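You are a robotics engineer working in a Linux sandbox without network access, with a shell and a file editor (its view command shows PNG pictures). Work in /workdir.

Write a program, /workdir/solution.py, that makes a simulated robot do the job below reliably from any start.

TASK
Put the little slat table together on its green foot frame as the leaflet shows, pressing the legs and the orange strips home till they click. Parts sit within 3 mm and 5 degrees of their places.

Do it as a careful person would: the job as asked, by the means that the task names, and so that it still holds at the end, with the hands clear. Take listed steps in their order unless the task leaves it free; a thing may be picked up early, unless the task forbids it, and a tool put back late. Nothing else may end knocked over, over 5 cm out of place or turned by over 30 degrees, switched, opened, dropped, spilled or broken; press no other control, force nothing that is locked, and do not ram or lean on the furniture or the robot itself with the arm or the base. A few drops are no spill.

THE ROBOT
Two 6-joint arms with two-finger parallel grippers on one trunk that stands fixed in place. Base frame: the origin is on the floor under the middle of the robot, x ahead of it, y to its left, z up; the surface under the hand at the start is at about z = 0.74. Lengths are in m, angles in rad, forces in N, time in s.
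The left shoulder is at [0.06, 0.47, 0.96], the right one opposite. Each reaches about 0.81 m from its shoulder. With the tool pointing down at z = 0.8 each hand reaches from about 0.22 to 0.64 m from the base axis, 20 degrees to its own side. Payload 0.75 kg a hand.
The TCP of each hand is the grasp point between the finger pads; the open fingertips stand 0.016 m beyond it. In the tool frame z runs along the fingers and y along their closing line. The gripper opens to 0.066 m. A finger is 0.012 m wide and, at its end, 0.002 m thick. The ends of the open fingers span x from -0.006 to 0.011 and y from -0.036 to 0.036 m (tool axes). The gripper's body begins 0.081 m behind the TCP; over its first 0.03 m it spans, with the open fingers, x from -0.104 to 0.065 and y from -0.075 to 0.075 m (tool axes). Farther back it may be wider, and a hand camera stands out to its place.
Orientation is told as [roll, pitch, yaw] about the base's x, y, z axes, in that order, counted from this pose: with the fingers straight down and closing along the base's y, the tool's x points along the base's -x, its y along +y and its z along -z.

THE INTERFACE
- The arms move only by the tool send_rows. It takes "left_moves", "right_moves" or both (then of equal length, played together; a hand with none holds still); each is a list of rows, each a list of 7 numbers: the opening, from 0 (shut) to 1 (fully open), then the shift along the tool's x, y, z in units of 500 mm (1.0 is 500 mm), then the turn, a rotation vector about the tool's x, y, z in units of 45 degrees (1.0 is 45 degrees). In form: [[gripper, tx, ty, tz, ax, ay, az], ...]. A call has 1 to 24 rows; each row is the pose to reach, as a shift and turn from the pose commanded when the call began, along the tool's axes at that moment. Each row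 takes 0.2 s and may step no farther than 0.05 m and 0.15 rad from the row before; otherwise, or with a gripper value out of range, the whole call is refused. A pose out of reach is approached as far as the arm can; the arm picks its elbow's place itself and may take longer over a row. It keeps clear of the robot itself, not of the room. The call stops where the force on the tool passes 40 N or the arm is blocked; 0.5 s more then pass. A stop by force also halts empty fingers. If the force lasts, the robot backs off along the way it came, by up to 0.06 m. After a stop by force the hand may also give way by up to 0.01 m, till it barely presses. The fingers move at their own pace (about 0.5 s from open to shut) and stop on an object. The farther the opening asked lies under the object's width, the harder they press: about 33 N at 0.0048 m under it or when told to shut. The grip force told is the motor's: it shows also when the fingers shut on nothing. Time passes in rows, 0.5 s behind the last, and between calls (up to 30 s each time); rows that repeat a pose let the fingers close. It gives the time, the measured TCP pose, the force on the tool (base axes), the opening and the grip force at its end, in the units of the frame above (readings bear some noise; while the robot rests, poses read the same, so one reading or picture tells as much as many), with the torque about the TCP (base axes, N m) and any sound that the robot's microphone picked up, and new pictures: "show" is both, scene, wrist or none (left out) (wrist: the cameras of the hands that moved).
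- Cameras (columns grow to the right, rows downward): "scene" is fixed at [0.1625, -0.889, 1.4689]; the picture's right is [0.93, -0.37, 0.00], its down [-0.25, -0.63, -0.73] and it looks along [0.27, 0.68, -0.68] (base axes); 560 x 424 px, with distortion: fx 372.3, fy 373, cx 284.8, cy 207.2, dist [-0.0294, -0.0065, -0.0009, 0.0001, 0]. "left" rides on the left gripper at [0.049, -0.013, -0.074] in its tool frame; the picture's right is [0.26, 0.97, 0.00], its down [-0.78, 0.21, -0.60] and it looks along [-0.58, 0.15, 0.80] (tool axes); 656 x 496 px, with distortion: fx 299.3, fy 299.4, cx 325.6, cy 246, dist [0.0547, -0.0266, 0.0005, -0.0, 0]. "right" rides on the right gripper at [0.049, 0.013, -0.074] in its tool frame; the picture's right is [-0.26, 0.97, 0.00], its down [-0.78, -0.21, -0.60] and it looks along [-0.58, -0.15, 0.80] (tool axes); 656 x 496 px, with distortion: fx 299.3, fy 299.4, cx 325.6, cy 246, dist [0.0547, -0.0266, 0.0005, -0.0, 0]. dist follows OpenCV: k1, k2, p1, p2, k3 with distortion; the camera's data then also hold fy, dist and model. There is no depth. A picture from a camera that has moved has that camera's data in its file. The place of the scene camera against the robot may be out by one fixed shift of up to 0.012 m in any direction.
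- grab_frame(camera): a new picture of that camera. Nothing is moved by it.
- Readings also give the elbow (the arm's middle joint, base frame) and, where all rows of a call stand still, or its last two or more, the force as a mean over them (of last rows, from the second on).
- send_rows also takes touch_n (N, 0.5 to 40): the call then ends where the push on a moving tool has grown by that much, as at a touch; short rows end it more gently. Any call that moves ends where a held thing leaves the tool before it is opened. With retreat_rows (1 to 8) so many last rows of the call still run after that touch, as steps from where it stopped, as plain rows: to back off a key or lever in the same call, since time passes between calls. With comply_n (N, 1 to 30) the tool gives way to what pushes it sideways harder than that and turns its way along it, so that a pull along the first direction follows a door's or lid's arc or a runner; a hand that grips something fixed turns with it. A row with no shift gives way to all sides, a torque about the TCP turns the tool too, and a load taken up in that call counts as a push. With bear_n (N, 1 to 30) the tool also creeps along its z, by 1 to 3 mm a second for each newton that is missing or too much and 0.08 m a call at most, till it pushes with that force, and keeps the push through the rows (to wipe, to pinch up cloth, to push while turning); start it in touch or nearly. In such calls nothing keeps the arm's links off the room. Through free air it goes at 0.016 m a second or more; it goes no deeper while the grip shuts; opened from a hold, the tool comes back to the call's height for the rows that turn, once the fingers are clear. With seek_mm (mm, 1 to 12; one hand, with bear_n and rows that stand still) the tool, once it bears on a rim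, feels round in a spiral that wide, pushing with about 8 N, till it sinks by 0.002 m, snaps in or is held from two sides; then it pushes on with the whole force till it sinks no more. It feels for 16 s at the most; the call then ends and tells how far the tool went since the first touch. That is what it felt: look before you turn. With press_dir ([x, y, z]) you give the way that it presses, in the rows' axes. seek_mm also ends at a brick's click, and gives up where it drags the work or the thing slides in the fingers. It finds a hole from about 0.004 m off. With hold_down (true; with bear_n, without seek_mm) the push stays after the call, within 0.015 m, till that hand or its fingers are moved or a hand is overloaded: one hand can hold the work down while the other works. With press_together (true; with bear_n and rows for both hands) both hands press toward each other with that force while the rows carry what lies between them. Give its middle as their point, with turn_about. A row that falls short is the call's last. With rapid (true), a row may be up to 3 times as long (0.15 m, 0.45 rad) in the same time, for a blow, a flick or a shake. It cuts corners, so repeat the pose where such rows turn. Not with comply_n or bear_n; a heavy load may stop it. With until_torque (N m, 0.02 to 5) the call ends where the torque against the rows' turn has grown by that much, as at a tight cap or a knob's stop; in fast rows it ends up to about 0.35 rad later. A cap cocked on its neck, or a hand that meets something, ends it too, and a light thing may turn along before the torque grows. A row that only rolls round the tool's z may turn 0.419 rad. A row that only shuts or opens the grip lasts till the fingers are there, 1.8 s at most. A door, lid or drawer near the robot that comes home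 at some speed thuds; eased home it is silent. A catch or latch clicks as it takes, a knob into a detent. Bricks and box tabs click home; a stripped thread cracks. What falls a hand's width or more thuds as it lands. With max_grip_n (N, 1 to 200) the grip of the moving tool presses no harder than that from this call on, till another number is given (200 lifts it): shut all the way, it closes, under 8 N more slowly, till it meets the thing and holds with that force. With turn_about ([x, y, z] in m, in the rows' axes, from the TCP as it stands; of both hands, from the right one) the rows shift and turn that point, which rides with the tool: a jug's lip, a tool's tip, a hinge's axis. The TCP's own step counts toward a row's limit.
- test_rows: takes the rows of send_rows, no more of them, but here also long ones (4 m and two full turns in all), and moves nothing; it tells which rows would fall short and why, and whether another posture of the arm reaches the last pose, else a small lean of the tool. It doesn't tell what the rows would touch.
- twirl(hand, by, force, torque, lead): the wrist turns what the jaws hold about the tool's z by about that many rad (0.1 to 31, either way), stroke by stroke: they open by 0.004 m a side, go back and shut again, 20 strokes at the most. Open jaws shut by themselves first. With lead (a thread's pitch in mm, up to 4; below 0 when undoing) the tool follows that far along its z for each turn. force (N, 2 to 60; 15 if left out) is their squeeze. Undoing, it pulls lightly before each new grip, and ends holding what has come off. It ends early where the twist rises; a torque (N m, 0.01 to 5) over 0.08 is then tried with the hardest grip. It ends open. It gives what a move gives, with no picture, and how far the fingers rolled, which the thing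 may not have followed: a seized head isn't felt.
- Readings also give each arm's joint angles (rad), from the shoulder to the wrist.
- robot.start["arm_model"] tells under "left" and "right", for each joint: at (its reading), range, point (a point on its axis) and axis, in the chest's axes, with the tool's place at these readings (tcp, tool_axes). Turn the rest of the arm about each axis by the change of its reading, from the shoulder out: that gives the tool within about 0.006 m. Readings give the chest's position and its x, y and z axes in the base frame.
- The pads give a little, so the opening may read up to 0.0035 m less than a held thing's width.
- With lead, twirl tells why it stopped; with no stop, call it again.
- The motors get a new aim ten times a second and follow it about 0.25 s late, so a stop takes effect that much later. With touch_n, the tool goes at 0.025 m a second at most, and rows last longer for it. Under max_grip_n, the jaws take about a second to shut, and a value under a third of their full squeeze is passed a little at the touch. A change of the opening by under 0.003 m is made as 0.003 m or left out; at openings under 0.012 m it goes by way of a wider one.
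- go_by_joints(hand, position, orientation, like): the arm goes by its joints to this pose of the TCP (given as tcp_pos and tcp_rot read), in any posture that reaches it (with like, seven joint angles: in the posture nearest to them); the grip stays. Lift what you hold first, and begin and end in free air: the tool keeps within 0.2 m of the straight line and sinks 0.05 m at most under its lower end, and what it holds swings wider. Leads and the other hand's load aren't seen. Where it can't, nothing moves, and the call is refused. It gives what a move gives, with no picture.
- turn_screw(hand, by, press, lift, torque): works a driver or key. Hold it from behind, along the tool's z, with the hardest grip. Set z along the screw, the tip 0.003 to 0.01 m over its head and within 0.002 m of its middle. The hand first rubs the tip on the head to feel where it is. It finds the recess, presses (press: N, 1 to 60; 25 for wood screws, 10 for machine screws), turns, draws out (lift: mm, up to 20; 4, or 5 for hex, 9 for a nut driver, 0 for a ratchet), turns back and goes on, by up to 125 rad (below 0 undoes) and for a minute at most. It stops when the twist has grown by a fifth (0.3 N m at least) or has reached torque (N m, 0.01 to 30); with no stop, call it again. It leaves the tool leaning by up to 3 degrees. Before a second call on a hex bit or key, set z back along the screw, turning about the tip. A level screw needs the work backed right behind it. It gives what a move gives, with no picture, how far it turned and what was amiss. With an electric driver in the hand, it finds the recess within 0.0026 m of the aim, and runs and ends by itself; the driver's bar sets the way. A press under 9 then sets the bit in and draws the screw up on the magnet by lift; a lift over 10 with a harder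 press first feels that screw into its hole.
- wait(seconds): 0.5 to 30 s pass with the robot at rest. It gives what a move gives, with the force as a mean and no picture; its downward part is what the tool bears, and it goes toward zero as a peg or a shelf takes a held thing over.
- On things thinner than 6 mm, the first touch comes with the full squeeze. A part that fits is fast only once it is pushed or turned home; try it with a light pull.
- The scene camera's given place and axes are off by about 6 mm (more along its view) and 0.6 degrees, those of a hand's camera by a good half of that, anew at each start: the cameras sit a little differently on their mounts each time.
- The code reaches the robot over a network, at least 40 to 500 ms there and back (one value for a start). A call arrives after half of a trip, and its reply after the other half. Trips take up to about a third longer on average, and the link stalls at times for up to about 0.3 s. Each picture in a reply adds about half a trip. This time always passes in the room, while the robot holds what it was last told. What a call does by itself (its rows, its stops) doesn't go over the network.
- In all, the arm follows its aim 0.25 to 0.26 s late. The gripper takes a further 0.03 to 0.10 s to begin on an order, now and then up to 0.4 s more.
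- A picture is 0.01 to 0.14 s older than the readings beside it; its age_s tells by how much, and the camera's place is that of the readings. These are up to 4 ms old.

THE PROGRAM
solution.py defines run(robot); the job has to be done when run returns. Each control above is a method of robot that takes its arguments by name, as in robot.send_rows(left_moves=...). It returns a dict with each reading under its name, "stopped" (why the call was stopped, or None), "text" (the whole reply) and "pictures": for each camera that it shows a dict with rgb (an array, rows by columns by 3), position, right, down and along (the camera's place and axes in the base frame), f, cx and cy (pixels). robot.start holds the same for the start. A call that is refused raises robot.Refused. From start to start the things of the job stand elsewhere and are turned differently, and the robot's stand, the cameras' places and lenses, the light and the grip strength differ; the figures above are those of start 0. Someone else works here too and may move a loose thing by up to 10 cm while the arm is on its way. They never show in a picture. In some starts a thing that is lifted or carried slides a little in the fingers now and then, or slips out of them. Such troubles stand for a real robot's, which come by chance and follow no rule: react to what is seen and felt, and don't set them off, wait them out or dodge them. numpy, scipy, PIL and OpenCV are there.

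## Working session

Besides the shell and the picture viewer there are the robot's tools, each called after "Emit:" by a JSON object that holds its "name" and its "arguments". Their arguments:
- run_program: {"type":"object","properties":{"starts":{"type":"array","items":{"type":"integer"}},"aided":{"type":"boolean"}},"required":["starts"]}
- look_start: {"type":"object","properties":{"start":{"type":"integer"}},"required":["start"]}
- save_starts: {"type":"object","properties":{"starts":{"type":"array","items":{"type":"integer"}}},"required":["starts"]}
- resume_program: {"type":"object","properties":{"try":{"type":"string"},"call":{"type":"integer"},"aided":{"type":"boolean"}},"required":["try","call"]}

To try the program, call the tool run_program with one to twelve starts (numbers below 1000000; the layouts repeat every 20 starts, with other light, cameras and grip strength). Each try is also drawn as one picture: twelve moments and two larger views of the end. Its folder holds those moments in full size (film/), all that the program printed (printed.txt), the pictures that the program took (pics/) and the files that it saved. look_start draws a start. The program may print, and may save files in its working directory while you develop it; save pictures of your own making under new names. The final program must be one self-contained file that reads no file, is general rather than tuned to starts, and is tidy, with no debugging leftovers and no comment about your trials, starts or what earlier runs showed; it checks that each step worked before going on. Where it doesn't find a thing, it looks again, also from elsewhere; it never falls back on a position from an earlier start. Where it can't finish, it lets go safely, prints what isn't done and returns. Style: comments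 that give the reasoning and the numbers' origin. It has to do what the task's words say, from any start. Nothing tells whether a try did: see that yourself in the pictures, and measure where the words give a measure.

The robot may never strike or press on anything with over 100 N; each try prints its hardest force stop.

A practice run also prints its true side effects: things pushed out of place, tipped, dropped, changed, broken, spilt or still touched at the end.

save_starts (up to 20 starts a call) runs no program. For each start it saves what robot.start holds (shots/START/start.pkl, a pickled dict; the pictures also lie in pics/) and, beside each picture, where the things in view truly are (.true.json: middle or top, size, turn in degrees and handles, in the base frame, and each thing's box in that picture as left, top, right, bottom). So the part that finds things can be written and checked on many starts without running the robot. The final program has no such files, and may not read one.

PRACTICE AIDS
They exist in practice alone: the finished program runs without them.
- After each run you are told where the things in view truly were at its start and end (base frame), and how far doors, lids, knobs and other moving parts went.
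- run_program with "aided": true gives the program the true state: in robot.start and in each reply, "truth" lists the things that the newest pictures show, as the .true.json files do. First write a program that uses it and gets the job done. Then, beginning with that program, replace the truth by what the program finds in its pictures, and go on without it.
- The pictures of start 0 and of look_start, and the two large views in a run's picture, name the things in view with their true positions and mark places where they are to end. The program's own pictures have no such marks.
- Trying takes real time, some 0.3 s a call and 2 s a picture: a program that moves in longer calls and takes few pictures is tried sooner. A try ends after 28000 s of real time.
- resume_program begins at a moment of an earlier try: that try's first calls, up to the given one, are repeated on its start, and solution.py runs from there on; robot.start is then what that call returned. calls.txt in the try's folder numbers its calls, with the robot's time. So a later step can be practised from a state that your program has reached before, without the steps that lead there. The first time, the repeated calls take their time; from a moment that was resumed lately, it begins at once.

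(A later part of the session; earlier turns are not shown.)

```bash
cd /workdir; cat dev/p/g_job.py
```

```text
# ---------------------------------------------------------------- the job

WORK_X, WORK_Y = (0.13, 0.78), (-0.72, 0.68)  # what the arms can reach of the table
# The left hand's x, y, yaw and tilt for a first look round. Four pictures cover its side; two are spare.
SURVEY = ((0.28, 0.46, -15, -10), (0.50, 0.40, 0, 5), (0.40, 0.24, 0, 0), (0.28, 0.18, -15, -10),
          (0.30, 0.32, -45, -15), (0.32, 0.36, -30, -20))
# What to search for. Of things alike in colour the larger come first, as a smaller one fits inside them.
KIT = ((RAILS, 2), (PALE_SLATS, 4), (LEG_HOLDER, 1), (STRIPS, 2), (DARK_SLATS, 2))
# How far off a thing may be before a fit (m and rad): at first sight, once it is known to lie
# level, when it was seen a moment ago, between the fingers, and when it has been let go on its seat.
LOOSE = np.array([0.01] * 3 + [0.03] * 3)
LYING = np.array([4 * MM, 4 * MM, 1.2 * MM, 0.006, 0.006, 0.03])
JUST_SEEN = np.array([1.5 * MM, 1.5 * MM, 0.8 * MM, 0.004, 0.004, 0.007])
IN_HAND = np.array([2 * MM, 0.4 * MM, 1.2 * MM, 0.01, 0.03, 0.01])
LET_GO = np.array([2 * MM, 2 * MM, 4 * MM, 0.03, 0.04, 0.02])
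# Where else to start a fit of a leg or a socket; each start catches what lies within 2.5 mm of it.
ROUND_ABOUT = [(x * MM, y * MM, 0) for x in (-4.5, 0, 4.5) for y in (-4.5, 0, 4.5) if x or y]
UP_AND_DOWN = [(0, 0, z * MM) for z in range(-27, 10, 3) if z]
SLID = 0.025  # a bar that lies farther off along its length needs a new plan


def shows_underside(picture, thing):
    """Whether the face that is taken for the top is not: a strip's underside has a dark groove 7 mm
    wide, and a rail's is green where the pegs should be."""
    def colours(y, z):
        points = carry(seen, [(x, y, thing.kind.height + z) for x in PEGS])
        return np.where(picture.shows(points)[:, None], picture.colours(picture.project(points)[None])[0], np.nan)

    seen = inverse(picture.arm.camera(picture)) @ thing.place
    log("face", np.nanmedian(brightness(colours(0, 0)) - (brightness(colours(-0.0065, 0)) + brightness(colours(0.0065, 0))) / 2) * 100, np.nanmedian(green(colours(0, 4 * MM))) * 100)
    if thing.kind is STRIPS:
        beside = (brightness(colours(-6.5 * MM, 0)) + brightness(colours(6.5 * MM, 0))) / 2
        return np.nanmedian(beside - brightness(colours(0, 0))) > 0.15
    return thing.kind is RAILS and np.nanmedian(green(colours(0, 4 * MM))) > 0.6


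class Job:
    def __init__(self, robot):
        self.right, self.left = Arm(robot, "right"), Arm(robot, "left")
        self.arms = (self.right, self.left)
        self.at_work = list(self.arms)  # the arms that are not parked; one that holds a part comes first
        self.frame = Thing(FOOT)
        self.things = []  # what still lies about
        self.built = []   # (kind, seat) of what has been put on the frame
        self.sightings = []
        self.ground = self.site = None

    def other(self, arm):
        return self.left if arm is self.right else self.right

    def of_kind(self, kind):
        return [thing for thing in self.things if thing.kind is kind]

    def assembly(self):
        """The foot frame and what stands on it, in its frame."""
        return FRAME + [shape for kind, seat in self.built for shape in moved(kind.model, seat)]

    def model_of(self, thing):
        return self.assembly() if thing is self.frame else thing.kind.model

    def obstacles(self, but):
        table = [] if but is self.frame else moved(filled(self.assembly()), self.frame.place)
        return others(self.things, [but]) + table

    def clear_for(self, working=None):
        """Only one arm works at a time; the other waits in front of its shoulder."""
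        for arm in self.at_work:
            if arm is not working:
                arm.travel(tool_at((0.30, 0.45 * arm.sign, 1.02)))
        self.at_work = [working] if working else []

    # -- getting to know the arms and the table

    def view(self, arm, point, turn=0, tilt=0):
        """A picture of the point from well above, if the arm can take one."""
        for lean, distance in itertools.product((0, 10, 20, -10, 30, -20, 40), (0.31, 0.36, 0.42)):
            goal = arm.viewpoint(point, arm.bearing(point) + turn * DEG, (tilt + lean) * DEG, distance, 16 * DEG)
            if arm.spare(goal) > 0.05 and goal[2, 3] > CRUISE - 0.02:
                self.clear_for(arm)
                with suppress(Trouble):  # a picture from where the arm got to will do
                    arm.travel(goal)
                return [arm.picture()]
        return []

    def sight(self, picture, thing, guess, reach):
        """Fits the thing, free in all six directions. Returns the sighting if it is a clear one."""
        model = self.model_of(thing)
        guess = inverse(picture.arm.camera(picture)) @ guess
        if picture.shows(carry(guess, rim(model))).mean() < 0.5:
            return []
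        fit = fit_model(picture, model, guess, LOOSE * reach / 12, reach)
        clear = fit.found.sum() > 40 and min(fit.found.mean(), fit.share()) > 0.45
        return [(picture.arm, picture, fit, thing)] if clear else []

    def sight_frame(self, picture):
        """Looks for the frame in the whole picture, and improves the calibration with it."""
        top = TopView([picture], WORK_X, (-0.4, 0.4), TABLE + 0.012)
        guess = at(z=TABLE) @ top.find(FRAME, green, 4 * DEG)[1]
        if self.frame.place is not None and guess[:3, 0] @ self.frame.place[:3, 0] < 0:
            guess = guess @ at(yaw=np.pi)
        sighting = self.sight(picture, self.frame, guess, 20)
        if sighting:
            self.frame.place = guess if self.frame.place is None else self.frame.place
            self.sightings += sighting
            calibrate(self.arms, self.sightings)
        return bool(sighting)

    def survey(self, arm):
        """Pictures of the arm's side of the table from 0.4 m above, then of the frame with the wrist
        in three different postures, which show how the joints' readings are off."""
        self.clear_for(arm)
        pictures = []
        for x, y, yaw, tilt in SURVEY:
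            arm.travel(tool_at((x, y * arm.sign, 1.05), yaw * DEG * arm.sign, tilt * DEG))
            pictures.append(arm.picture())
            if len(pictures) >= 4 and arm.find_eye(pictures):
                break
        else:
            raise Trouble(f"the {arm.side} camera does not show its fingers clearly")
        any(map(self.sight_frame, pictures[::-1]))
        for x, y in itertools.product((0.45, 0.33, 0.57), (0.05, -0.08, 0.18)):
            if self.frame.place is None:
                pictures += self.view(arm, (x, y, TABLE))
                self.sight_frame(pictures[-1])
        if self.frame.place is None:
            raise Trouble("the foot frame is nowhere to be seen")
        for turn, tilt in ((-50, 0), (0, 25), (50, 0)):
            for picture in self.view(arm, self.frame.place[:3, 3], turn, tilt):
                pictures.append(picture)
                self.sight_frame(picture)
        return pictures

    def search(self, top, pictures, thing):
        """Tries the likeliest places for the thing till its model fits a picture there."""
        kind, untried = thing.kind, deepcopy(top)
        for _ in range(6):
            score, place = untried.find(kind.model, kind.cue)
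            if score < 0.2:  # a real part scores 0.5 to 1
                break
            untried.strike_out(place, kind.model)
            place = at(z=kind.level) @ place
            sightings = [found for picture in pictures for found in self.sight(picture, thing, place, 12)]
            log("search", kind.name, round(score, 2), place[:2, 3] * 1000, round(heading(place) / DEG), len(sightings))
            # A part shows three quarters of its edges or more; a thing of another size matches half.
            if any(fit.share() > 0.65 or thing is self.frame for _, _, fit, _ in sightings):
                top.strike_out(place, kind.model)
                thing.place = place
                return sightings
        return []

    def find_kit(self, pictures):
        """Searches the pictures for the loose parts. Tells whether all are found."""
        top = TopView(pictures, WORK_X, WORK_Y, TABLE + 0.016)
        log("top", top=top)
        top.strike_out(self.frame.place, FRAME)
        things = [Thing(kind) for kind, count in KIT for _ in range(count)]
        sightings = [sighting for thing in things for sighting in self.search(top, pictures, thing)]
        calibrate(self.arms, self.sightings + sightings)
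        log("errors", [arm.errors * 1000 for arm in self.arms])
        self.things = [thing for thing in things if thing.place is not None]
        return len(self.things) == len(things)

    def get_bearings(self):
        self.clear_for()
        pictures = self.survey(self.right) + self.survey(self.left)
        for xs, ys in (((0.30, 0.48), (0.15, 0.40)), ((0.22, 0.39, 0.58), (0.05, 0.30, 0.55)), ((), ())):
            if self.find_kit(pictures):
                break
            for arm, x, y in itertools.product(self.arms[::-1], xs, ys):
                pictures += self.view(arm, (x, y * arm.sign, TABLE))
        else:
            raise Trouble("not all parts of the kit are to be seen")
        holder, = self.of_kind(LEG_HOLDER)
        self.things += [Thing(LEGS, holder.place @ at(x, 0, LEGS.level - TABLE)) for x in HOLDER_HOLES]
        self.ground = Ground([self.frame, *self.things])
        self.sightings = []
        checkpoint(self)

    def search_level(self, arm, wanted, near, pictures):
        """Takes pictures round the point `near` till the thing is seen lying upright or on its side."""
        middle, upright = at(*near, arm.bearing(near)), wanted.kind.upright or wanted.kind
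        for ahead, aside in ((0, 0), (-0.1, 0), (0.1, 0), (0, 0.15), (0, -0.15), (-0.2, 0), (0.2, 0)):
            point, sightings = carry(middle, (ahead, aside, 0)), []
            pictures += self.view(arm, point) or self.view(self.other(arm), point)
            for kind in filter(None, (upright, ON_SIDE.get(upright))):
                # The last two pictures only, so that glare in an earlier one does not go on hiding it.
                top = TopView(pictures[-2:], WORK_X, WORK_Y, kind.level + 0.012)
                log("top", top=top)
                if kind not in (PALE_SLATS, DARK_SLATS):
                    top.strike_out(self.ground.rest, SLAT_REST)
                for other in (self.frame, *self.things):
                    if other is not wanted and other.kind is not LEGS:
                        top.strike_out(other.place, other.kind.model)
                sightings += self.search(top, pictures, wanted if wanted is self.frame else Thing(kind))
            # In a single picture, a leaning bar can pass for one on its side.
            if len(sightings) > 1 or any(found.kind is upright for *_, found in sightings):
                return sightings
        return []

    def search_leaning(self, arm, wanted, near, pictures):
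        """A dropped bar may lean on something. It is looked at from both sides till two pictures agree."""
        def likeliest():
            for picture, box in itertools.product(pictures, (shape for shape in known if isinstance(shape, Box))):
                corners = list(itertools.product(*box.corners().T))
                picture.cover(carry(inverse(picture.arm.camera(picture)) @ box.place, corners))
            return find_leaning(pictures, upright.model[0], upright.cue, near + [0, 0, 0.012])

        upright = wanted.kind.upright or wanted.kind
        alike = [thing for thing in self.things if thing.kind.cue is upright.cue]
        known = others(alike, [wanted]) + moved(self.assembly(), self.frame.place)
        known += moved(REST_BARS, self.ground.rest) if upright.cue is warm else []
        middle = likeliest()
        for turns in ((-80, 80), (-40, 40)):
            for turn in turns:
                pictures += self.view(arm, middle[:3, 3], turn) or self.view(self.other(arm), middle[:3, 3], turn)
            middle = likeliest()
            sightings = [sighting for kind in (upright, ON_SIDE[upright]) for picture in pictures
                         for sighting in self.sight(picture, Thing(kind), middle @ at(z=-kind.height / 2), 16)]
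            log("leaning", len(pictures), untwist(middle) * 1000, len(sightings))
            if len({picture for _, picture, _, _ in sightings}) > 1:
                return sightings
        return []

    def find_again(self, arm, thing):
        """Searches round the place where the thing was last known to be. It may have rolled over."""
        wanted = self.of_kind(LEG_HOLDER)[0] if thing.kind is LEGS else thing
        before, upright = wanted.place, wanted.kind.upright or wanted.kind
        near, pictures = np.r_[thing.place[:2, 3], TABLE], []
        sightings = self.search_level(arm, wanted, near, pictures)
        if not sightings and upright in ON_SIDE:
            sightings = self.search_leaning(arm, wanted, near, pictures)
        if not sightings:
            raise Trouble(f"the {thing.kind.name} is nowhere to be seen")
        _, picture, fit, found = max(sightings, key=lambda sighting: sighting[2].found.sum() * sighting[2].share())
        log("kinds", [(bool(s[3].kind.upright), int(s[2].found.sum()), round(s[2].share(), 2)) for s in sightings])
        wanted.kind, wanted.place = found.kind, picture.arm.camera(picture) @ fit.pose
        if wanted.kind is STRIPS and shows_underside(picture, wanted):
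            wanted.kind = ON_BACK
        place = wanted.place @ at(yaw=np.pi * (wanted.place[:3, 0] @ before[:3, 0] < 0))
        log("again", wanted.kind.name, "(back)" if wanted.kind is ON_BACK else "(side)" if wanted.kind.upright else "", untwist(place) * 1000, pic=(picture, fit))
        if (np.abs(place[2, :2]) < [0.05, 0.12]).all():  # level, as far as a picture tells of a narrow bar
            level = min((TABLE, upright.level), key=lambda z: abs(z - place[2, 3]))
            place = at(*place[:2, 3], level, heading(place))
        wanted.place = place
        for leg in self.of_kind(LEGS) if thing.kind is LEGS else ():
            leg.place = place @ inverse(before) @ leg.place

    # -- taking a part and laying it down

    def look_at(self, arm, thing, reaches, sigma):
        """Brings the thing's place up to date; it has to be about where it was."""
        picture = arm.picture()
        camera = arm.camera(picture)
        near = [other for other in self.things if np.linalg.norm(gap(other.place, thing.place)[:2]) < 0.12]
        fitter = {LEGS: partial(best_fit, shifts=ROUND_ABOUT), FOOT: best_fit}.get(thing.kind, fit_bar)
        fit = fitter(picture, thing.kind.model, inverse(camera) @ thing.place, sigma, reaches,
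                     moved(others(near, [thing]), inverse(thing.place)))
        log("look", thing.kind.name, len(fit.found), np.r_[fit.share(), fit.shares()] * 100, untwist(inverse(thing.place) @ camera @ fit.pose) * 1000, pic=(picture, fit))
        one_sided = (thing.kind.span or thing is self.frame) and fit.shares()[:2].min() < 0.18
< truncated lines 260-371 >
... {kind.name} on: {trouble}.")
            holding, empty = self.at_work
            empty.grip(OPENING)
            empty.glide(empty.tool() @ at(z=-0.07))
            self.clear_for(holding)
            if holding is taker:
                return
        raise Trouble(f"the other hand cannot take the {kind.name}")

    def set_right(self, thing):
        """A hand cannot lean far enough to turn a bar over on the table. So the bar is passed to the
        other hand, which holds it on its side, and is taken back by its top."""
        kind, way = thing.kind.upright, self.choose_hold([thing], thing.place)
        if way is None:
            raise Trouble(f"the {kind.name} has rolled out of reach")
        arm, _, first_hold, turn, _ = way
        at_end = np.array([[cost if cost < DETOUR else np.inf] for _, cost in kind.holds])
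        spot = self.choose_spot(thing, kind, [at_end + (0 if each is arm else np.inf) for each in self.arms])
        costs = at_end + hold_costs(arm, kind, spot, self.obstacles(thing))
        last_hold, turn_there = np.unravel_index(costs.argmin(), costs.shape)
        self.take(arm, thing, first_hold, turn)
        untilted = min(ON_SIDE[kind].holds, key=lambda hold: hold[1])[0]
        self.pass_on(arm, thing, [np.pi / 2 if thing.kind is ON_BACK else np.pi], ON_SIDE[kind], untilted)
        self.pass_on(self.other(arm), thing, [np.pi / 2, -np.pi / 2], kind, kind.holds[last_hold][0])
        thing.place = spot @ at(yaw=kind.turns[turn_there])
        self.lay_down(arm, thing, thing.place)

    def put_back(self, arm, thing):
        """Lays back what the hand still holds, or else looks where the thing is now."""
        if thing.held is not None and arm.holds(thing.kind.width):
            with suppress(Trouble):
                self.clear_for(arm)
                self.lay_down(arm, thing, thing.place)
                return
        if thing.held is not None and thing.kind is not LEGS:
            thing.place, thing.fallen = at(*(arm.tool() @ thing.held)[:2, 3], TABLE, heading(thing.place)), True
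        self.release(arm, thing, 0.03)
        arm.opening = OPENING
        self.find_again(arm, thing)

    def recover(self, arm, thing):
        """After a mishap, sees to it that the thing lies the right way up at a known place."""
        self.put_back(arm, thing)
        for _ in range(4):
            if thing.kind.upright:
                try:
                    self.set_right(thing)
                except Trouble as trouble:
                    log("TROUBLE", trouble)
                    print(f"Setting a {thing.kind.name} right: {trouble}.")
                    self.put_back(self.at_work[0], thing)
        if thing.kind.upright:
            raise Trouble(f"a {thing.kind.name} has rolled over and could not be set right")

    def shift(self, thing, choose_place):
        """Lays a thing elsewhere on the table."""
        for attempts_left in range(3, -1, -1):
            place = choose_place()
            way = self.choose_hold([thing], place)
            if way is None:
                raise Trouble(f"the {thing.kind.name} cannot be moved")
            arm, _, hold, turn, turn_there = way
            try:
                self.take(arm, thing, hold, turn)
                self.lay_down(arm, thing, place @ at(yaw=turn_there))
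                return
            except Trouble as trouble:
                log("TROUBLE", trouble)
                print(f"Moving the {thing.kind.name}: {trouble}.")
                self.recover(arm, thing)
                if not attempts_left:
                    raise

    def lay_aside(self, thing):
        def choose_place():
            picking = [hold_costs(arm, thing.kind, thing.place, self.obstacles(thing)) for arm in self.arms]
            return self.choose_spot(thing, thing.kind, picking)

        if thing.kind is LEGS:
            raise Trouble("the legs cannot be brought within reach")
        self.shift(thing, choose_place)

    def make_room(self):
        """Moves the foot frame to where both arms can work on it."""
        self.site, in_way = choose_site(self.arms, self.frame, self.things, self.ground)
        log("SITE", self.frame.place[:2, 3] * 1000, heading(self.frame.place) / DEG, self.site[:2, 3] * 1000, heading(self.site) / DEG, [t.kind.name for t in in_way])
        for thing in in_way:
            self.lay_aside(thing)
        if not np.allclose(self.site, self.frame.place):
            self.shift(self.frame, lambda: self.site)
        checkpoint(self)

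    # -- putting a part on the frame

    def look_in_hand(self, picture, thing, reaches):
        """A part may have slid along the pads or pivoted between them."""
        arm, kind = picture.arm, thing.kind
        pivot = at(*carry(inverse(thing.held), PAD - [0, 0, 3 * MM]))
        fitter = {LEGS: partial(best_fit, shifts=UP_AND_DOWN), FOOT: best_fit}.get(kind, fit_bar)
        fit = fitter(picture, moved(kind.model, inverse(pivot)), inverse(arm.eye) @ thing.held @ pivot,
                     IN_HAND, reaches)
        held = arm.eye @ fit.pose @ inverse(pivot)
        log("in hand", kind.name, len(fit.found), np.r_[fit.share(), fit.shares()] * 100, untwist(inverse(thing.held @ pivot) @ held @ pivot) * 1000, pic=(picture, fit))
        if not arm.holds(kind.width):
            raise Trouble(f"the {kind.name} is no longer in the hand")
        if fit.share() > 0.3:
            slid, thing.held = (inverse(thing.held @ pivot) @ held @ pivot)[0, 3], held
            if abs(slid) > SLID:
                raise Trouble(f"the {kind.name} is held at the wrong place")

    def look_at_base(self, picture, base, model, kind, place, reaches, sigma):
        """Brings up to date the place of what a part is put on. The part, at `place`, hides some of it."""
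        camera, before = picture.arm.camera(picture), base.place
        fit = best_fit(picture, model, inverse(camera) @ before, sigma, reaches,
                       moved(kind.model, inverse(before) @ place), ROUND_ABOUT if kind is LEGS else ())
        log("table", len(fit.found), np.r_[fit.share(), fit.shares()] * 100, untwist(inverse(before) @ camera @ fit.pose) * 1000, pic=(picture, fit))
        if fit.found.sum() < max(10, 0.25 * len(fit.found)):
            raise BaseLost(f"the {base.kind.name} is not where it was")
        base.place = camera @ fit.pose

    def engage(self, arm, thing, base, model, seat):
        """Lowers the held part onto a seat of the base till its holes, or a leg's foot, have gone in."""
        def goal(above, aside=0.0):
            return base.place @ seat @ at(0, aside, kind.entry + above)

        def tool(above, aside=0.0):
            return goal(above, aside) @ inverse(thing.held)

        def measure(reaches=(4, 12), sigma=JUST_SEEN):
            """Part and base are seen in one picture, so that the arm's errors drop out."""
            picture = arm.picture()
            self.look_in_hand(picture, thing, (3, 10, 32))
            self.look_at_base(picture, base, model, kind, arm.tool() @ thing.held, reaches, sigma)

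        kind = thing.kind
        fine = np.array([0.7 * MM, 0.6 * MM, 1.2 * MM, 0.012, 0.009, 0.03 if kind is LEGS else 0.005])
        base.place = at(*base.place[:2, 3], TABLE, heading(base.place))
        # A long part would hide its own seat, so the first look is taken from beside it.
        arm.travel(tool(0.022, 0 if kind is LEGS else 0.022 * np.sign(-seat[:3, 1] @ seat[:3, 3])), thing.held)
        measure((8, 24), LYING)
        for _ in range(4):
            arm.glide(tool(0.014), tool(0.006), pace=0.012)
            arm.settle(goal(4 * MM), 2 * fine, thing.held)
            measure()
            arm.settle(goal(3 * MM), fine, thing.held)
            log("hover", arm.miss(goal(0), thing.held) * 1000)
            for depths in (np.linspace(0, kind.depth, 4), [kind.depth] * 2):
                for depth in depths:
                    arm.nudge(goal(-depth), thing.held, fine, free=False)
                log("engaged", arm.miss(goal(0), thing.held) * 1000, arm.force)
                measure()
                holes = carry(inverse(goal(0)) @ arm.tool() @ thing.held, kind.holes) - kind.holes
                log("holes", holes.ravel() * 1000)
                # An end that has landed beside its hole stays at the height of entry. A strip sinks
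                # too little to tell by that, but the pegs' tips guide it in from 2 mm off.
                sunk, aside = -holes[:, 2].max(), np.abs(holes[:, :2]).max()
                if (sunk > 0.35 * kind.depth and aside < 3 * MM) or (kind is STRIPS and aside < 1.3 * MM):
                    return
        raise Trouble(f"the {kind.name} does not go onto its seat")

    def press_on(self, arm, point, forces):
        """Presses with the shut fingertips on top of something."""
        tilts = np.arange(0, 46, 5) * DEG
        tools = np.array([tool_at(point + TIP * np.sin(tilt) * AXES[2], arm.bearing(point), tilt) @ at(*-PAD)
                          for tilt in tilts])
        costs = reach_costs(arm, tools) + (tilts / (30 * DEG)) ** 2
        if costs.min() == np.inf:
            raise Trouble("the place to press on is out of reach")
        tool = tools[costs.argmin()]
        arm.grip(0)
        arm.glide(at(z=0.03) @ tool, at(z=0.013) @ tool)
        arm.settle(at(z=0.010) @ tool, ROUGHLY)
        arm.glide(at(z=2 * MM) @ tool, pace=0.004, free=False)
        arm.press(PAD, forces)
        arm.glide(at(z=0.03) @ arm.tool())

    def drive_leg_home(self, arm, leg, seat):
        place = self.frame.place @ seat
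        home = place @ inverse(leg.held)
        arm.glide(at(z=5 * MM) @ home, at(z=1 * MM) @ home, pace=0.004, free=False)
        arm.press(leg.held[:3, 3], (5, 9, 13, 17))
        if not arm.snapped:
            # The leg slides in the grip at about 19 N. Held by its spigot, its shoulder takes the push.
            arm.grip(LEGS.width + 2 * MARGIN)
            height = LEG_BODY + 6 * MM + TIP * np.hypot(*arm.tool()[:2, 2])
            on_spigot = at(*carry(place, (0, 0, height)) - carry(arm.tool(), PAD)) @ arm.tool()
            arm.glide(on_spigot, pace=0.012)
            arm.settle(on_spigot, CLOSELY)
            arm.grip(0)
            log("spigot", round(arm.width * 1000, 1))
            for _ in range(2):
                if not arm.snapped:
                    arm.press(PAD, (12, 18, 22, 26, 30, 33))

    def sits(self, arm, thing, seat, proud=3 * MM):
        """Looks whether a part that has been let go lies on its seat, and no more than `proud` above it."""
        arm.grip(thing.kind.width + 0.02)
        picture = arm.picture()
        self.look_at_base(picture, self.frame, self.assembly(), thing.kind, thing.place, (4, 12), JUST_SEEN * 1.5)
        camera, kind, place = arm.camera(picture), thing.kind, self.frame.place @ seat
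        fit = fit_bar(picture, kind.model, inverse(camera) @ place, LET_GO, (3, 8, 24),
                      moved(self.assembly(), inverse(seat)))
        thing.place = camera @ fit.pose
        off = carry(inverse(place) @ thing.place, kind.holes) - kind.holes
        log("sits", kind.name, len(fit.found), np.r_[fit.share(), fit.shares()] * 100, off.ravel() * 1000, pic=(picture, fit))
        return fit.share() > 0.4 and (np.abs(off) < [3 * MM, 3 * MM, proud]).all()

    def bring_home(self, arm, thing, seat):
        """Lets go of an engaged part and sees to it that it is right down."""
        if thing.kind is LEGS:
            with suppress(Trouble):  # however the push ends, the leg stands in its socket
                self.drive_leg_home(arm, thing, seat)
            self.release(arm, thing, 0.07)
            return arm.snapped
        self.release(arm, thing, 0.035)
        thing.place = self.frame.place @ seat
        height = thing.kind.height
        if thing.kind is STRIPS:
            if not self.sits(arm, thing, seat, 8 * MM):
                return False
            for x in (0, -0.034, 0.034):
                if not arm.snapped:
                    self.press_on(arm, carry(self.frame.place @ seat, (x, 0, height)), (5, 10, 14, 18, 22, 26, 30))
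            return arm.snapped
        if self.sits(arm, thing, seat):
            return True
        # A part that sticks askew on its pegs is helped down at its higher end.
        looking_from = arm.tool()
        points = carry(thing.place, [(x, 0, height) for x in (-0.034, 0.034)])
        self.press_on(arm, points[points[:, 2].argmax()], (3, 6))
        arm.glide(looking_from)
        return self.sits(arm, thing, seat)

    def mount(self, kind, seat):
        """Puts one part of this kind on its seat."""
        spare_parts = self.of_kind(kind)
        for _ in range(6):
            way = self.choose_hold(spare_parts, self.frame.place @ seat, on_top=kind is not LEGS)
            if way is None:
                self.lay_aside(spare_parts[0])
                continue
            arm, thing, hold, turn, turn_there = way
            try:
                self.take(arm, thing, hold, turn)
                arm.snapped = False
                self.engage(arm, thing, self.frame, self.assembly(), seat @ at(yaw=turn_there))
                thing.place, spare_parts = self.frame.place @ seat @ at(yaw=turn_there), [thing]
                if self.bring_home(arm, thing, seat @ at(yaw=turn_there)):
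                    self.things.remove(thing)
                    self.built.append((kind, seat))
                    return
                log("TROUBLE not home")
                print(f"Fitting a {kind.name}: it is not right down on its seat.")
            except Trouble as trouble:
                log("TROUBLE", trouble)
                print(f"Fitting a {kind.name}: {trouble}.")
                self.recover(arm, thing)
                if isinstance(trouble, BaseLost):
                    self.find_again(arm, self.frame)
        raise Trouble(f"the {kind.name} could not be fitted")

    def build(self):
        for kind, seats in STEPS:
            # The far seats come first, so that the hand need not reach over the near ones.
            shoulder = (self.left if kind in (DARK_SLATS, PALE_SLATS) else self.right).shoulder
            for seat in sorted(seats, key=lambda seat: -np.linalg.norm((self.frame.place @ seat)[:3, 3] - shoulder)):
                if not any(seat is done for _, done in self.built):
                    self.mount(kind, seat)
                    checkpoint(self)

    def stand_down(self):
        for thing in (self.frame, *self.things):
            if thing.held is not None:
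                with suppress(Trouble):
                    self.put_back(self.at_work[0], thing)
        with suppress(Trouble):
            self.clear_for()

    def not_done(self):
        counts = [(kind, len(seats) - sum(kind is done for done, _ in self.built)) for kind, seats in STEPS]
        return ", ".join(f"{count} x {kind.name}" for kind, count in counts if count)
```

```bash
cd /workdir; sed -n 258,373p dev/p/g_job.py
```

```text
        log("look", thing.kind.name, len(fit.found), np.r_[fit.share(), fit.shares()] * 100, untwist(inverse(thing.place) @ camera @ fit.pose) * 1000, pic=(picture, fit))
        one_sided = (thing.kind.span or thing is self.frame) and fit.shares()[:2].min() < 0.18
        if fit.share() < 0.35 or one_sided or abs((inverse(thing.place) @ camera @ fit.pose)[0, 3]) > SLID:
            raise Trouble(f"the {thing.kind.name} is not where it was")
        thing.place = camera @ fit.pose
        return picture

    def grasp(self, arm, thing, hold, from_hand=False):
        """Comes at the thing from its top, looking three times on the way, and shuts the fingers on it.
        What has fallen, or is held up by the other hand, may be a centimetre off at the first look."""
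        def goal(above):
            return thing.place @ at(z=above) @ hold

        kind = thing.kind
        clear = kind.height - carry(hold, PAD)[2] + 0.012  # this much higher, the fingertips pass over it
        arm.travel(goal(max(clear + 0.01, 0.05)))
        lying = not (from_hand or thing.fallen) and thing.place[2, 2] > np.cos(2.5 * DEG)
        self.look_at(arm, thing, *(((8, 24), LYING) if lying else ((8, 24, 48), LOOSE)))
        arm.glide(goal(clear))
        picture = self.look_at(arm, thing, (4, 12), 1.5 * JUST_SEEN)
        if from_hand and shows_underside(picture, thing):
            raise Trouble(f"the {kind.name} turns its underside to the hand")
        arm.settle(goal(clear), ROUGHLY)
        arm.glide(goal(3 * MM), pace=0.012)
        self.look_at(arm, thing, (4, 12), 1.5 * JUST_SEEN)
        arm.settle(goal(0), CLOSELY)
        arm.grip(0)
        log("gripped", round(arm.width * 1000, 1), arm.miss(goal(0)) * 1000)
        if not arm.holds(kind.width):
            raise Trouble(f"the fingers did not close on the {kind.name}")
        # The pads centre a part and turn it square to them; it keeps its place and pitch along them.
        held = inverse(arm.tool()) @ thing.place
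        thing.held = pose(about_y(np.arctan2(held[0, 2], held[2, 2])), held[:3, 3] * [1, 0, 1])

    def take(self, arm, thing, hold, turn):
        """Picks the thing up."""
        kind, thing.place = thing.kind, thing.place @ at(yaw=turn)
        self.clear_for(arm)
        arm.opening = kind.width + 2 * MARGIN
        self.grasp(arm, thing, hold)
        # Straight up, except that a part under an overhang is first drawn out.
        start, shift = arm.tool(), way_out(kind, thing.place, moved(self.assembly(), self.frame.place))
        arm.glide(at(z=0.03) @ start, pace=0.012)
        if shift[:3, 3].any():
            arm.glide(at(z=0.04) @ shift @ start)

    def release(self, arm, thing, rise):
        """Opens a little, so as not to push the neighbours, and rises."""
        arm.grip(thing.kind.width + (2 * MARGIN if thing.kind in (FOOT, LEGS) else 4 * MM))
        thing.held = None
        arm.glide(at(z=rise) @ arm.tool())

    def lay_down(self, arm, thing, place):
        def goal(above):
            return at(z=above) @ place @ inverse(thing.held)

        if thing.kind is LEGS:
            # A leg stands only in the holder, whose holes are as narrow as a socket.
            holder, = self.of_kind(LEG_HOLDER)
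            local, top = inverse(holder.place) @ place, HOLDER[0].size[2]
            taken = [(inverse(holder.place) @ leg.place)[0, 3] for leg in self.of_kind(LEGS) if leg is not thing]
            x = min(HOLDER_HOLES, key=lambda x: abs(x - local[0, 3]) + sum(abs(x - other) < 0.02 for other in taken))
            self.engage(arm, thing, holder, [*HOLDER, Ring(at(x, 0, top), 0.0087, "hole")],
                        at(x, 0, top - SOCKET_TOP + LEG_SEAT, heading(local)))
            place = holder.place @ at(x, 0, LEGS.level - TABLE, heading(local))
        else:
            arm.travel(way_out(thing.kind, place, moved(self.assembly(), self.frame.place)) @ goal(0.03), thing.held)
            self.look_in_hand(arm.picture(), thing, (4, 12, 32))
            arm.glide(goal(0.025), goal(0.01))
            arm.settle(at(z=0.006) @ place, ROUGHLY, thing.held)
        arm.glide(goal(-1 * MM), pace=0.005, free=False)
        log("laid", arm.miss(place, thing.held) * 1000)
        lies = arm.tool() @ thing.held
        thing.place = at(*lies[:2, 3], place[2, 3], heading(lies))
        self.release(arm, thing, 0.03)

    def choose_hold(self, things, place, on_top=False):
        """The best way to carry one of the things to the place: arm, thing, hold, and the part's turn
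        at either end. On top of the table nothing stands in the hand's way."""
        best = (DETOUR if on_top else np.inf, None)
        for arm, thing in itertools.product(self.arms, things):
            kind, around = thing.kind, self.obstacles(thing)
            picking = hold_costs(arm, kind, thing.place, around if thing.place[2, 3] < TABLE + RAIL_SEAT - 0.01 else [])
            placing = hold_costs(arm, kind, place, [] if on_top else around)
            costs = carry_costs(kind, picking, placing) + (arm not in self.at_work) / 2
            k = costs.argmin()
            way = (arm, thing, kind.holds[k][0], kind.turns[picking[k].argmin()], kind.turns[placing[k].argmin()])
            best = min(best, (costs[k], way), key=lambda choice: choice[0])
        log("HOLD", things[0].kind.name, round(best[0], 1), *((best[1][0].side, untwist(best[1][2] @ inverse(pose(FINGERS_DOWN)))[[0, 4]] * 1000) if best[1] else ()))
        return best[1]

    def choose_spot(self, thing, kind, picking):
        site = self.frame.place if self.built else self.site
        later = others(self.things, [thing]) + moved(FINISHED, site)
        seats = site @ np.array(dict(STEPS)[kind])
        return choose_spot(self.arms, kind, picking, seats, self.obstacles(thing), later, self.ground)

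    def pass_on(self, giver, thing, rolls, kind, hold):
        """The other hand takes the bar by its free end, coming from a side that lies further round it
        by one of the `rolls`. To that hand, the bar is of the given kind."""
        taker, offered = self.other(giver), Thing(kind)
        for roll in 2 * rolls:
            self.look_in_hand(giver.picture(), thing, (4, 12, 32))
            middle = thing.held @ at(z=thing.kind.height / 2)
            in_hand = middle @ pose(about_x(roll)) @ at(z=-kind.height / 2, yaw=np.pi)
            giver.travel(choose_meeting((giver, taker), (inverse(in_hand), hold)) @ inverse(in_hand))
            offered.place, taker.opening = giver.tool() @ in_hand, kind.width + 4 * MARGIN
            self.at_work = [giver, taker]
            try:
                self.grasp(taker, offered, hold, from_hand=True)
                thing.kind, thing.held, self.at_work = kind, offered.held, [taker, giver]
            except Trouble as trouble:
                log("TROUBLE", trouble)
                print(f"Passing a {kind.name} on: {trouble}.")
            holding, empty = self.at_work
            empty.grip(OPENING)
```

```bash
cd /workdir; cat dev/p/c_vision.py dev/p/d_parts.py
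```

```text
# ---------------------------------------------------------------- pictures
# Colour cues run from 0 to 1. Pictures are first scaled so that the table is a neutral grey of 150;
# then the parts show as about: green (90, 170, 115), orange (245, 145, 95), pale wood (245, 210, 145)
# and dark wood (150, 115, 98). Strong light washes orange and pale wood out till they look alike,
# so in a search both count as "warm", and size tells them apart.

PALE_WOOD = (245, 210, 145)


def saturation(c):
    return (c[..., 0] - c[..., 2]) / (c[..., 0] + 8)


def redness(c):
    return (c[..., 0] - c[..., 1]) / (c[..., 0] + 8)


def brightness(c):
    return np.log(c.mean(-1) + 10)


def green(c):
    return ramp((c[..., 1] - np.maximum(c[..., 0], 0.9 * c[..., 2])) / (c[..., 1] + 12), 0.08, 0.24)


def warm(c):
    """On this scale dark wood stays under 0.15, and orange in glare keeps 0.21."""
    return ramp((c[..., 1] - c[..., 2]) / (c[..., 1] + 8) + 0.25 * np.log((c[..., 0] + 1) / 150), 0.16, 0.22)


def brown(c):
    return ramp(redness(c), 0.05, 0.14) * (1 - warm(c))


CUES = {
    "green": green,
    "orange": lambda c: ramp(saturation(c), 0.15, 0.45) * ramp(redness(c), 0.05, 0.28) + 1.5 * np.log(c[..., 0] + 10),
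    "pale": lambda c: 0.8 * ramp(saturation(c), 0.05, 0.30) + 1.2 * brightness(c),
    "brown": lambda c: ramp(saturation(c), 0.0, 0.25),
    "crease": lambda c: 2 * brightness(c),
    "bright": lambda c: 1.5 * brightness(c),
    "hole": lambda c: -1.5 * brightness(c),
    "black": lambda c: -1.5 * brightness(c) - green(c),
    "finger": lambda c: 1 - ramp(c.mean(-1), 90, 130),  # even a finger's lit side stays under 90
}


class Picture:
    def __init__(self, data):
        rgb = np.asarray(data["rgb"], np.float32)
        # Much of any picture is grey table, which shows the camera's exposure and colour cast.
        sample = rgb[::4, ::4].reshape(-1, 3)
        grey = sample[(np.ptp(sample, axis=1) < 0.25 * sample.max(1)) & (sample.max(1) > 70) & (sample.max(1) < 245)]
        level = grey.mean(1, keepdims=True)
        table = np.median(grey / level * np.percentile(level, 60), axis=0) if len(grey) else [150] * 3
        self.rgb = rgb * 150 / np.float32(table)
        self.white = 250 * 150 / np.float32(table)  # above this a channel is burnt out
        self.focal = np.array([data["f"], data.get("fy", data["f"])])
        self.centre = np.array([data["cx"], data["cy"]])
        self.dist = np.array(data.get("dist", np.zeros(5)), float)
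        self.covered = np.zeros(self.rgb.shape[:2], np.uint8)

    def project(self, points):
        """Pixels of points given in the camera's frame; what lies outside the view stays outside."""
        xy = np.clip(points[..., :2] / np.maximum(points[..., 2:], 1e-3), -1.6, 1.6)
        x, y = xy[..., 0], xy[..., 1]
        k1, k2, p1, p2, k3 = self.dist
        square = np.minimum(x * x + y * y, 2.2)
        gain = 1 + square * (k1 + square * (k2 + square * k3))
        return np.stack([x * gain + 2 * p1 * x * y + p2 * (square + 2 * x * x),
                         y * gain + 2 * p2 * x * y + p1 * (square + 2 * y * y)], -1) * self.focal + self.centre

    def colours(self, pixels):
        return cv2.remap(self.rgb, pixels.astype(np.float32), None, cv2.INTER_LINEAR, borderMode=cv2.BORDER_REPLICATE)

    def shows(self, points):
        """Which points lie inside the picture and are not covered."""
        limit = np.array(self.covered.shape[::-1]) - 4
        pixels = self.project(points)
        index = np.clip(pixels, 0, limit).astype(int)
        return ((points[..., 2] > 0.02) & (pixels > 3).all(-1) & (pixels < limit).all(-1)
                & (self.covered[index[..., 1], index[..., 0]] == 0))

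    def cover(self, corners):
        """Leaves out of account what lies behind the convex body with these corners (camera's frame)."""
        share = np.linspace(0, 1, 9)[:, None, None, None]
        points = (corners[:, None] * share + corners[None] * (1 - share)).reshape(-1, 3)
        points = points[points[:, 2] > 0.004]
        if len(points):
            pixels = points[:, :2] / points[:, 2:] * self.focal * 1.015 + self.centre  # 1.015: the lens's mean bulge
            hull = cv2.convexHull(np.round(pixels).astype(np.int32))
            cv2.fillConvexPoly(self.covered, hull, 1)
            cv2.polylines(self.covered, [hull], True, 1, 9)

    def steps(self, pixels, normals, cues, reach):
        """The three likeliest edges on each pixel's normal, as offsets and merits (0 to 1)."""
        span = np.arange(-reach - 4, reach + 4.01, 0.5)
        line = pixels[:, None] + span[None, :, None] * normals[:, None]
        aside = 0.8 * (normals[:, ::-1] * [-1, 1])[:, None]
        profile = (self.colours(line) + self.colours(line + aside) + self.colours(line - aside)) / 3

        def slide(values, kernel):
            return cv2.filter2D(values, -1, np.array([kernel], np.float32), borderType=cv2.BORDER_REPLICATE)

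        # The cue says whether a step goes the right way; the colour's slope says exactly where it is.
        rightness = np.ones(profile.shape[:2], np.float32)
        for cue in set(cues) - {"metal"}:
            inside = CUES[cue.split()[-1]](profile[cues == cue])
            rightness[cues == cue] = slide(inside, [0.5] * 4 + [0] * 3 + [-0.5] * 4)
        # Orange whose red is burnt out passes for pale wood, so any step out of it counts as half right.
        burnt = (profile[..., 0] > self.white[0]) & (cues == "orange")[:, None]
        rightness = np.maximum(rightness, slide(np.float32(burnt), [0.5 / 4] * 4 + [0] * 7))
        slope = np.linalg.norm(slide(profile, np.array([-1, -2, -1.5, 0, 1.5, 2, 1]) / 4.5), axis=-1)
        before, here, after = slope[:, 6:-8], slope[:, 7:-7], slope[:, 8:-6]
        vertex = 0.5 * (before - after) / np.minimum(before - 2 * here + after, -1e-6)
        offsets = span[7:-7] + 0.5 * np.clip(vertex, -0.5, 0.5)
        peak = (here > before) & (here >= after) & (here > 3)  # under 3 grey levels it is grain
        merits = peak * np.clip(rightness[:, 7:-7], 0, 1) * here / (here + 8)
        best = np.argsort(-merits * np.exp(-0.5 * (offsets / reach) ** 2), axis=1)[:, :3]
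        return np.take_along_axis(offsets, best, 1), np.take_along_axis(merits, best, 1)


@dataclass
class Fit:
    pose: np.ndarray         # of the model, in the camera's frame
    information: np.ndarray  # what the picture alone tells of a twist of that pose
    points: np.ndarray       # the edge samples in view, in the model's frame
    along: np.ndarray        # their directions
    found: np.ndarray        # which of them lie on an edge of the picture

    def counts(self):
        """How many samples were found and how many are in view, for each axis that edges run along."""
        axis = np.abs(self.along).argmax(1)
        return np.bincount(axis, self.found, 3), np.bincount(axis, minlength=3)

    def shares(self):
        found, count = self.counts()
        return found / (count + 2)

    def share(self):
        """The part of the samples that was found. A bar's sides fit wherever it is slid along them,
        so its few crosswise edges have to count about as much."""
        found, count = self.counts()
        return np.average(found / (count + 2), weights=np.minimum(count, 12) + 1e-9)

    def evidence(self):
        """Samples found, less what chance would find; crosswise ones count threefold. Unlike the
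        share, this does not gain when a part of the model leaves the picture."""
        found, count = self.counts()
        return (found - 0.3 * count) @ [1, 3, 3]


def fit_edges(picture, samples, guess, sigma, reach):
    """Moves a model till its edges lie on the picture's. `samples` gives the edge samples for an
    eye, `sigma` how far `guess` may be off (m and rad, model's axes), `reach` the first search (px)."""
    offset, prior = np.zeros(6), np.diag(np.asarray(sigma, float) ** -2)
    while True:
        last = reach <= 2
        current = guess @ twist(offset)
        edges = samples(inverse(current)[:3, 3])
        seen = carry(current, edges[0])
        use = picture.shows(seen) & (np.maximum(edges[4] * picture.focal[0] / np.abs(seen[:, 2]), 3) >= reach)
        if reach < 6:
            use &= ~np.char.startswith(edges[3], "under") | (edges[3] == "under orange")
        points, along, out, cues = (column[use] for column in edges[:4])
        if len(points) < 6:
            if last:
                return Fit(current, np.zeros((6, 6)), points, along, np.zeros(len(points), bool))
            reach = max(2, reach / 2)
            continue
        pixels = picture.project(seen[use])
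        normals = (picture.project(carry(current, points + 1e-4 * along)) - pixels)[:, ::-1] * [-1, 1]
        outward = picture.project(carry(current, points + 1e-4 * out)) - pixels
        normals *= (np.sign((normals * outward).sum(1)) / (np.linalg.norm(normals, axis=1) + 1e-12))[:, None]
        offsets, merits = picture.steps(pixels, normals, cues, reach)

        def across(six):
            return ((picture.project(carry(guess @ twist(six), points)) - pixels) * normals).sum(1)

        slopes = np.stack([(across(offset + 1e-6 * unit) - across(offset)) / 1e-6 for unit in np.eye(6)], 1)
        for width in np.array([0.6, 0.45, 0.3, 0.25, 0.25]) * reach:
            misses = across(offset)[:, None] - offsets
            weights = merits / (1 + (misses / width) ** 2) ** 2
            pick = weights.argmax(1)[:, None]
            miss, weight, merit = (np.take_along_axis(a, pick, 1)[:, 0] for a in (misses, weights, merits))
            weight = weight / max(1, reach / 4) ** 2  # a sample counts as good to about 1 px at the end
            information = slopes.T @ (slopes * weight[:, None])
            offset = offset - np.linalg.solve(information + prior, slopes.T @ (weight * miss) + prior @ offset)
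        if last:
            return Fit(guess @ twist(offset), information, points, along, (np.abs(miss) < 1) & (merit > 0.15))
        reach = max(2, reach / 2)


def fit_model(picture, model, guess, sigma, reach, screens=()):
    """Fits a model; `screens` are further shapes, in its frame, that may hide it."""
    def samples(eye):
        edges = outline(model, eye)
        free = ~unseen([*model, *screens], eye, edges[0])
        return [column[free] for column in edges]

    return fit_edges(picture, samples, guess, sigma, reach)


def best_fit(picture, model, guess, sigma, reaches, screens=(), shifts=()):
    """A wide search can be led astray by neighbouring edges: it has to fit clearly better than a
    narrow one. Small features cannot be searched widely at all; if under half of their edges are
    found, narrow searches are started from the guess moved by each of the `shifts`."""
    def fit_from(shift, reach):
        return fit_model(picture, model, guess @ shift, sigma, reach, moved(screens, inverse(shift)))

    best = reduce(lambda old, new: new if new.share() > old.share() + 0.05 else old,
                  [fit_from(at(), reach) for reach in reaches])
    if best.share() < 0.5 and shifts:
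        other = max((fit_from(at(*shift), 8) for shift in shifts), key=Fit.share)
        if other.share() > best.share() + 0.05:
            return other
    return best


def fit_bar(picture, model, guess, sigma, reaches, screens=()):
    """A bar's sides fit wherever it is slid along them, its pegs fit one another's places, and a seam
    in the table may pass for its end. So the fit is set against rivals that are slid by up to 10 cm."""
    best = best_fit(picture, model, guess, sigma, reaches, screens)
    starts = [best.pose @ at(x * MM) for x in range(-102, 103, 12) if abs(x) > 12]
    rival = max((fit_model(picture, model, start, sigma, 8, moved(screens, inverse(start) @ guess))
                 for start in starts), key=Fit.evidence)
    return rival if rival.evidence() > best.evidence() + 12 else best  # an end that is seen is worth 30


class TopView:
    """Pictures laid onto a level plane, for finding things by their colour and footprint."""
    CELL = 3 * MM

    def __init__(self, pictures, x_range, y_range, z):
        self.xs, self.ys = np.arange(*x_range, self.CELL), np.arange(*y_range, self.CELL)
        grid = np.stack(np.meshgrid(self.xs, self.ys, [z], indexing="ij"), -1)[:, :, 0]
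        self.rgb = np.zeros(grid.shape, np.float32)
        sharpest = np.zeros(grid.shape[:2])
        for picture in pictures:
            camera = picture.arm.camera(picture)
            seen = carry(inverse(camera), grid)
            sharpness = picture.shows(seen) * (camera[2, 3] - z) / np.linalg.norm(seen, axis=-1) ** 3
            better = sharpness > sharpest
            colours = picture.colours(picture.project(seen))
            # What burns out to white has lost its colour. Of the kit, only pale wood is that bright.
            colours[(colours > picture.white)[..., :2].all(-1)] = PALE_WOOD
            self.rgb[better] = colours[better]
            sharpest = np.maximum(sharpest, sharpness)
        self.known = (sharpest > 0).astype(np.float32)

    def cells(self, place, model, margin):
        grid = np.stack(np.meshgrid(self.xs, self.ys, [0.0], indexing="ij"), -1)
        return clearance(grid, footprint(moved(model, place))) < margin

    def strike_out(self, place, model):
        """What has been recognised is no evidence for anything else."""
        self.rgb[self.cells(place, model, 5 * MM)] = 128

    def find(self, model, cue, step=2 * DEG):
        """The best place for the model's footprint and its score: 1 when it is wholly seen and filled
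        with the colour, and a 9 mm band along its sides and across its ends is free of it."""
        colour = cue(self.rgb) * self.known
        steps = np.arange(-54, 55) * self.CELL
        grid = np.stack(np.meshgrid(steps, steps, [0.0], indexing="ij"), -1)

        def mean_over(values, cells):
            return cv2.filter2D(values, -1, (cells / cells.sum()).astype(np.float32), borderType=cv2.BORDER_CONSTANT)

        best = (-np.inf, None)
        for yaw in np.arange(0, np.pi, step):
            local = carry(at(yaw=-yaw), grid)
            away, length = clearance(local, footprint(model)), np.abs(local[:, :, 0, 0])
            inside, band = away < -0.5 * MM, (away > 3 * MM) & (away < 12 * MM)
            ends = band & (length > length[inside].max() + 4 * MM) & (np.abs(local[:, :, 0, 1]) < 9 * MM)
            score = mean_over(2 * colour - self.known, inside) - mean_over(colour, band) - mean_over(colour, ends)
            i, j = np.unravel_index(score.argmax(), score.shape)
            if score[i, j] > best[0]:
                best = (float(score[i, j]), at(self.xs[i], self.ys[j], 0, yaw))
        return best


def find_leaning(pictures, bar, cue, near):
    """The pose of a bar whose lower end lies about as high as the point `near`. In all pictures at once
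    its axis is to have the colour, and what lies 6 mm beside it and beyond its ends is to be free of it.
    Random trials of x, y, yaw and pitch close in on the best."""
    half, aside = bar.size[0] / 2, np.hypot(*bar.size[1:]) / 2 + 6 * MM
    points = np.array([(x, y, 0) for y in (0, -aside, aside) for x in np.linspace(-0.96, 0.96, 16) * half]
                      + [(side * (half + x * MM), 0, 0) for side in (-1, 1) for x in (6, 12)])
    gains, losses = np.repeat([[2, -0.5, -2], [1, 0, 0]], (16, 32, 4), axis=1)
    colours = [cv2.blur(np.float32(cue(picture.rgb)), (9, 9)) for picture in pictures]
    random = np.random.default_rng(0)
    trials = random.uniform(-1, 1, (20000, 4)) * [0.2, 0.2, np.pi / 2, 0.7]
    for spread in 0.8 ** np.arange(16):
        turns = Rotation.from_euler("ZY", trials[:, 2:]).as_matrix()
        middles, scores = near + np.c_[trials[:, :2], half * np.abs(turns[:, 2, 0])], 0
        for picture, colour in zip(pictures, colours):
            seen = carry(inverse(picture.arm.camera(picture)), points @ np.swapaxes(turns, 1, 2) + middles[:, None])
            found = cv2.remap(colour, np.float32(picture.project(seen)), None, cv2.INTER_LINEAR)
            scores += (picture.shows(seen) * (found * gains - losses)).sum(1)
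        best = np.argsort(-scores)[:100]
        trials = trials[best.repeat(20)] + spread * random.normal(size=(2000, 4)) * [0.02, 0.02, 0.1, 0.15]
    return pose(turns[best[0]], middles[best[0]])


def footprint(model):
    """The model's boxes, drawn out far up and down."""
    return [Box(at(z=-2 - box.place[2, 3]) @ levelled(box.place), (*box.size[:2], 4.0))
            for box in model if isinstance(box, Box)]


# ---------------------------------------------------------------- the kit
# Sizes as measured in close-up pictures. Each part's frame lies in the middle of its underside,
# with x along its length; the foot frame's x runs along its crossbar.

TABLE = 0.74
BAR_X, SOCKET_Y = 0.095, 0.068
PEGS = (np.arange(6) - 2.5) * 0.034
SOCKET_TOP = 0.034
LEG_BODY, SPIGOT = 0.090, 0.012
LEG_SEAT = 0.012
RAIL_SEAT = LEG_SEAT + LEG_BODY
RAIL_BODY, PEG = 0.0146, 0.0134
SLAT_BODY = 0.008
REST_TOP = TABLE + 0.012

FRAME = [Box(at(), (2 * BAR_X, 0.022, 0.012), "green", 2 * MM)]
for _x in (-BAR_X, BAR_X):
    FRAME.append(Box(at(_x), (0.026, 0.200, 0.012), "green", 2 * MM))
    for _y in (-SOCKET_Y, SOCKET_Y):
        FRAME.append(Post(at(_x, _y, 0.012), 0.012, SOCKET_TOP - 0.012, "black"))
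        FRAME.append(Ring(at(_x, _y, SOCKET_TOP), 0.0087, "hole"))
LEG = [Post(at(), 0.008, LEG_BODY, "metal"), Ring(at(z=LEG_BODY), 0.008, "bright"),
       Post(at(z=LEG_BODY), 0.005, SPIGOT, "black", (1.6 * MM, 3.3 * MM))]
RAIL = [Box(at(), (0.204, 0.022, RAIL_BODY), "green")]
RAIL += [Ring(at(x, 0, RAIL_BODY), 0.0058, "hole") for x in (-SOCKET_Y, SOCKET_Y)]
RAIL += [Post(at(x, 0, RAIL_BODY), 0.003, PEG, "", (1.2 * MM, 4 * MM)) for x in PEGS]
RAIL += [Ring(at(x, 0, RAIL_BODY + PEG), 0.0018, "bright") for x in PEGS]
STRIP = [Box(at(), (0.204, 0.018, 0.012), "orange")]
HOLDER = [Box(at(), (0.200, 0.055, 0.026), "pale")]
SLAT_REST = [Box(at(), (0.136, 0.290, 0.012))]  # as a whole; it is an open frame with two long bars
REST_BARS = [Box(at(x), (0.016, 0.290, 0.012)) for x in (-0.060, 0.060)]
HOLDER_HOLES = (-0.075, -0.025, 0.025, 0.075)


def slat(cue):
    holes = [Ring(at(x, 0, SLAT_BODY), 0.0038, "hole") for x in (-BAR_X, BAR_X)]
    return [Box(at(), (0.240, 0.030, SLAT_BODY), cue), *holes]
```

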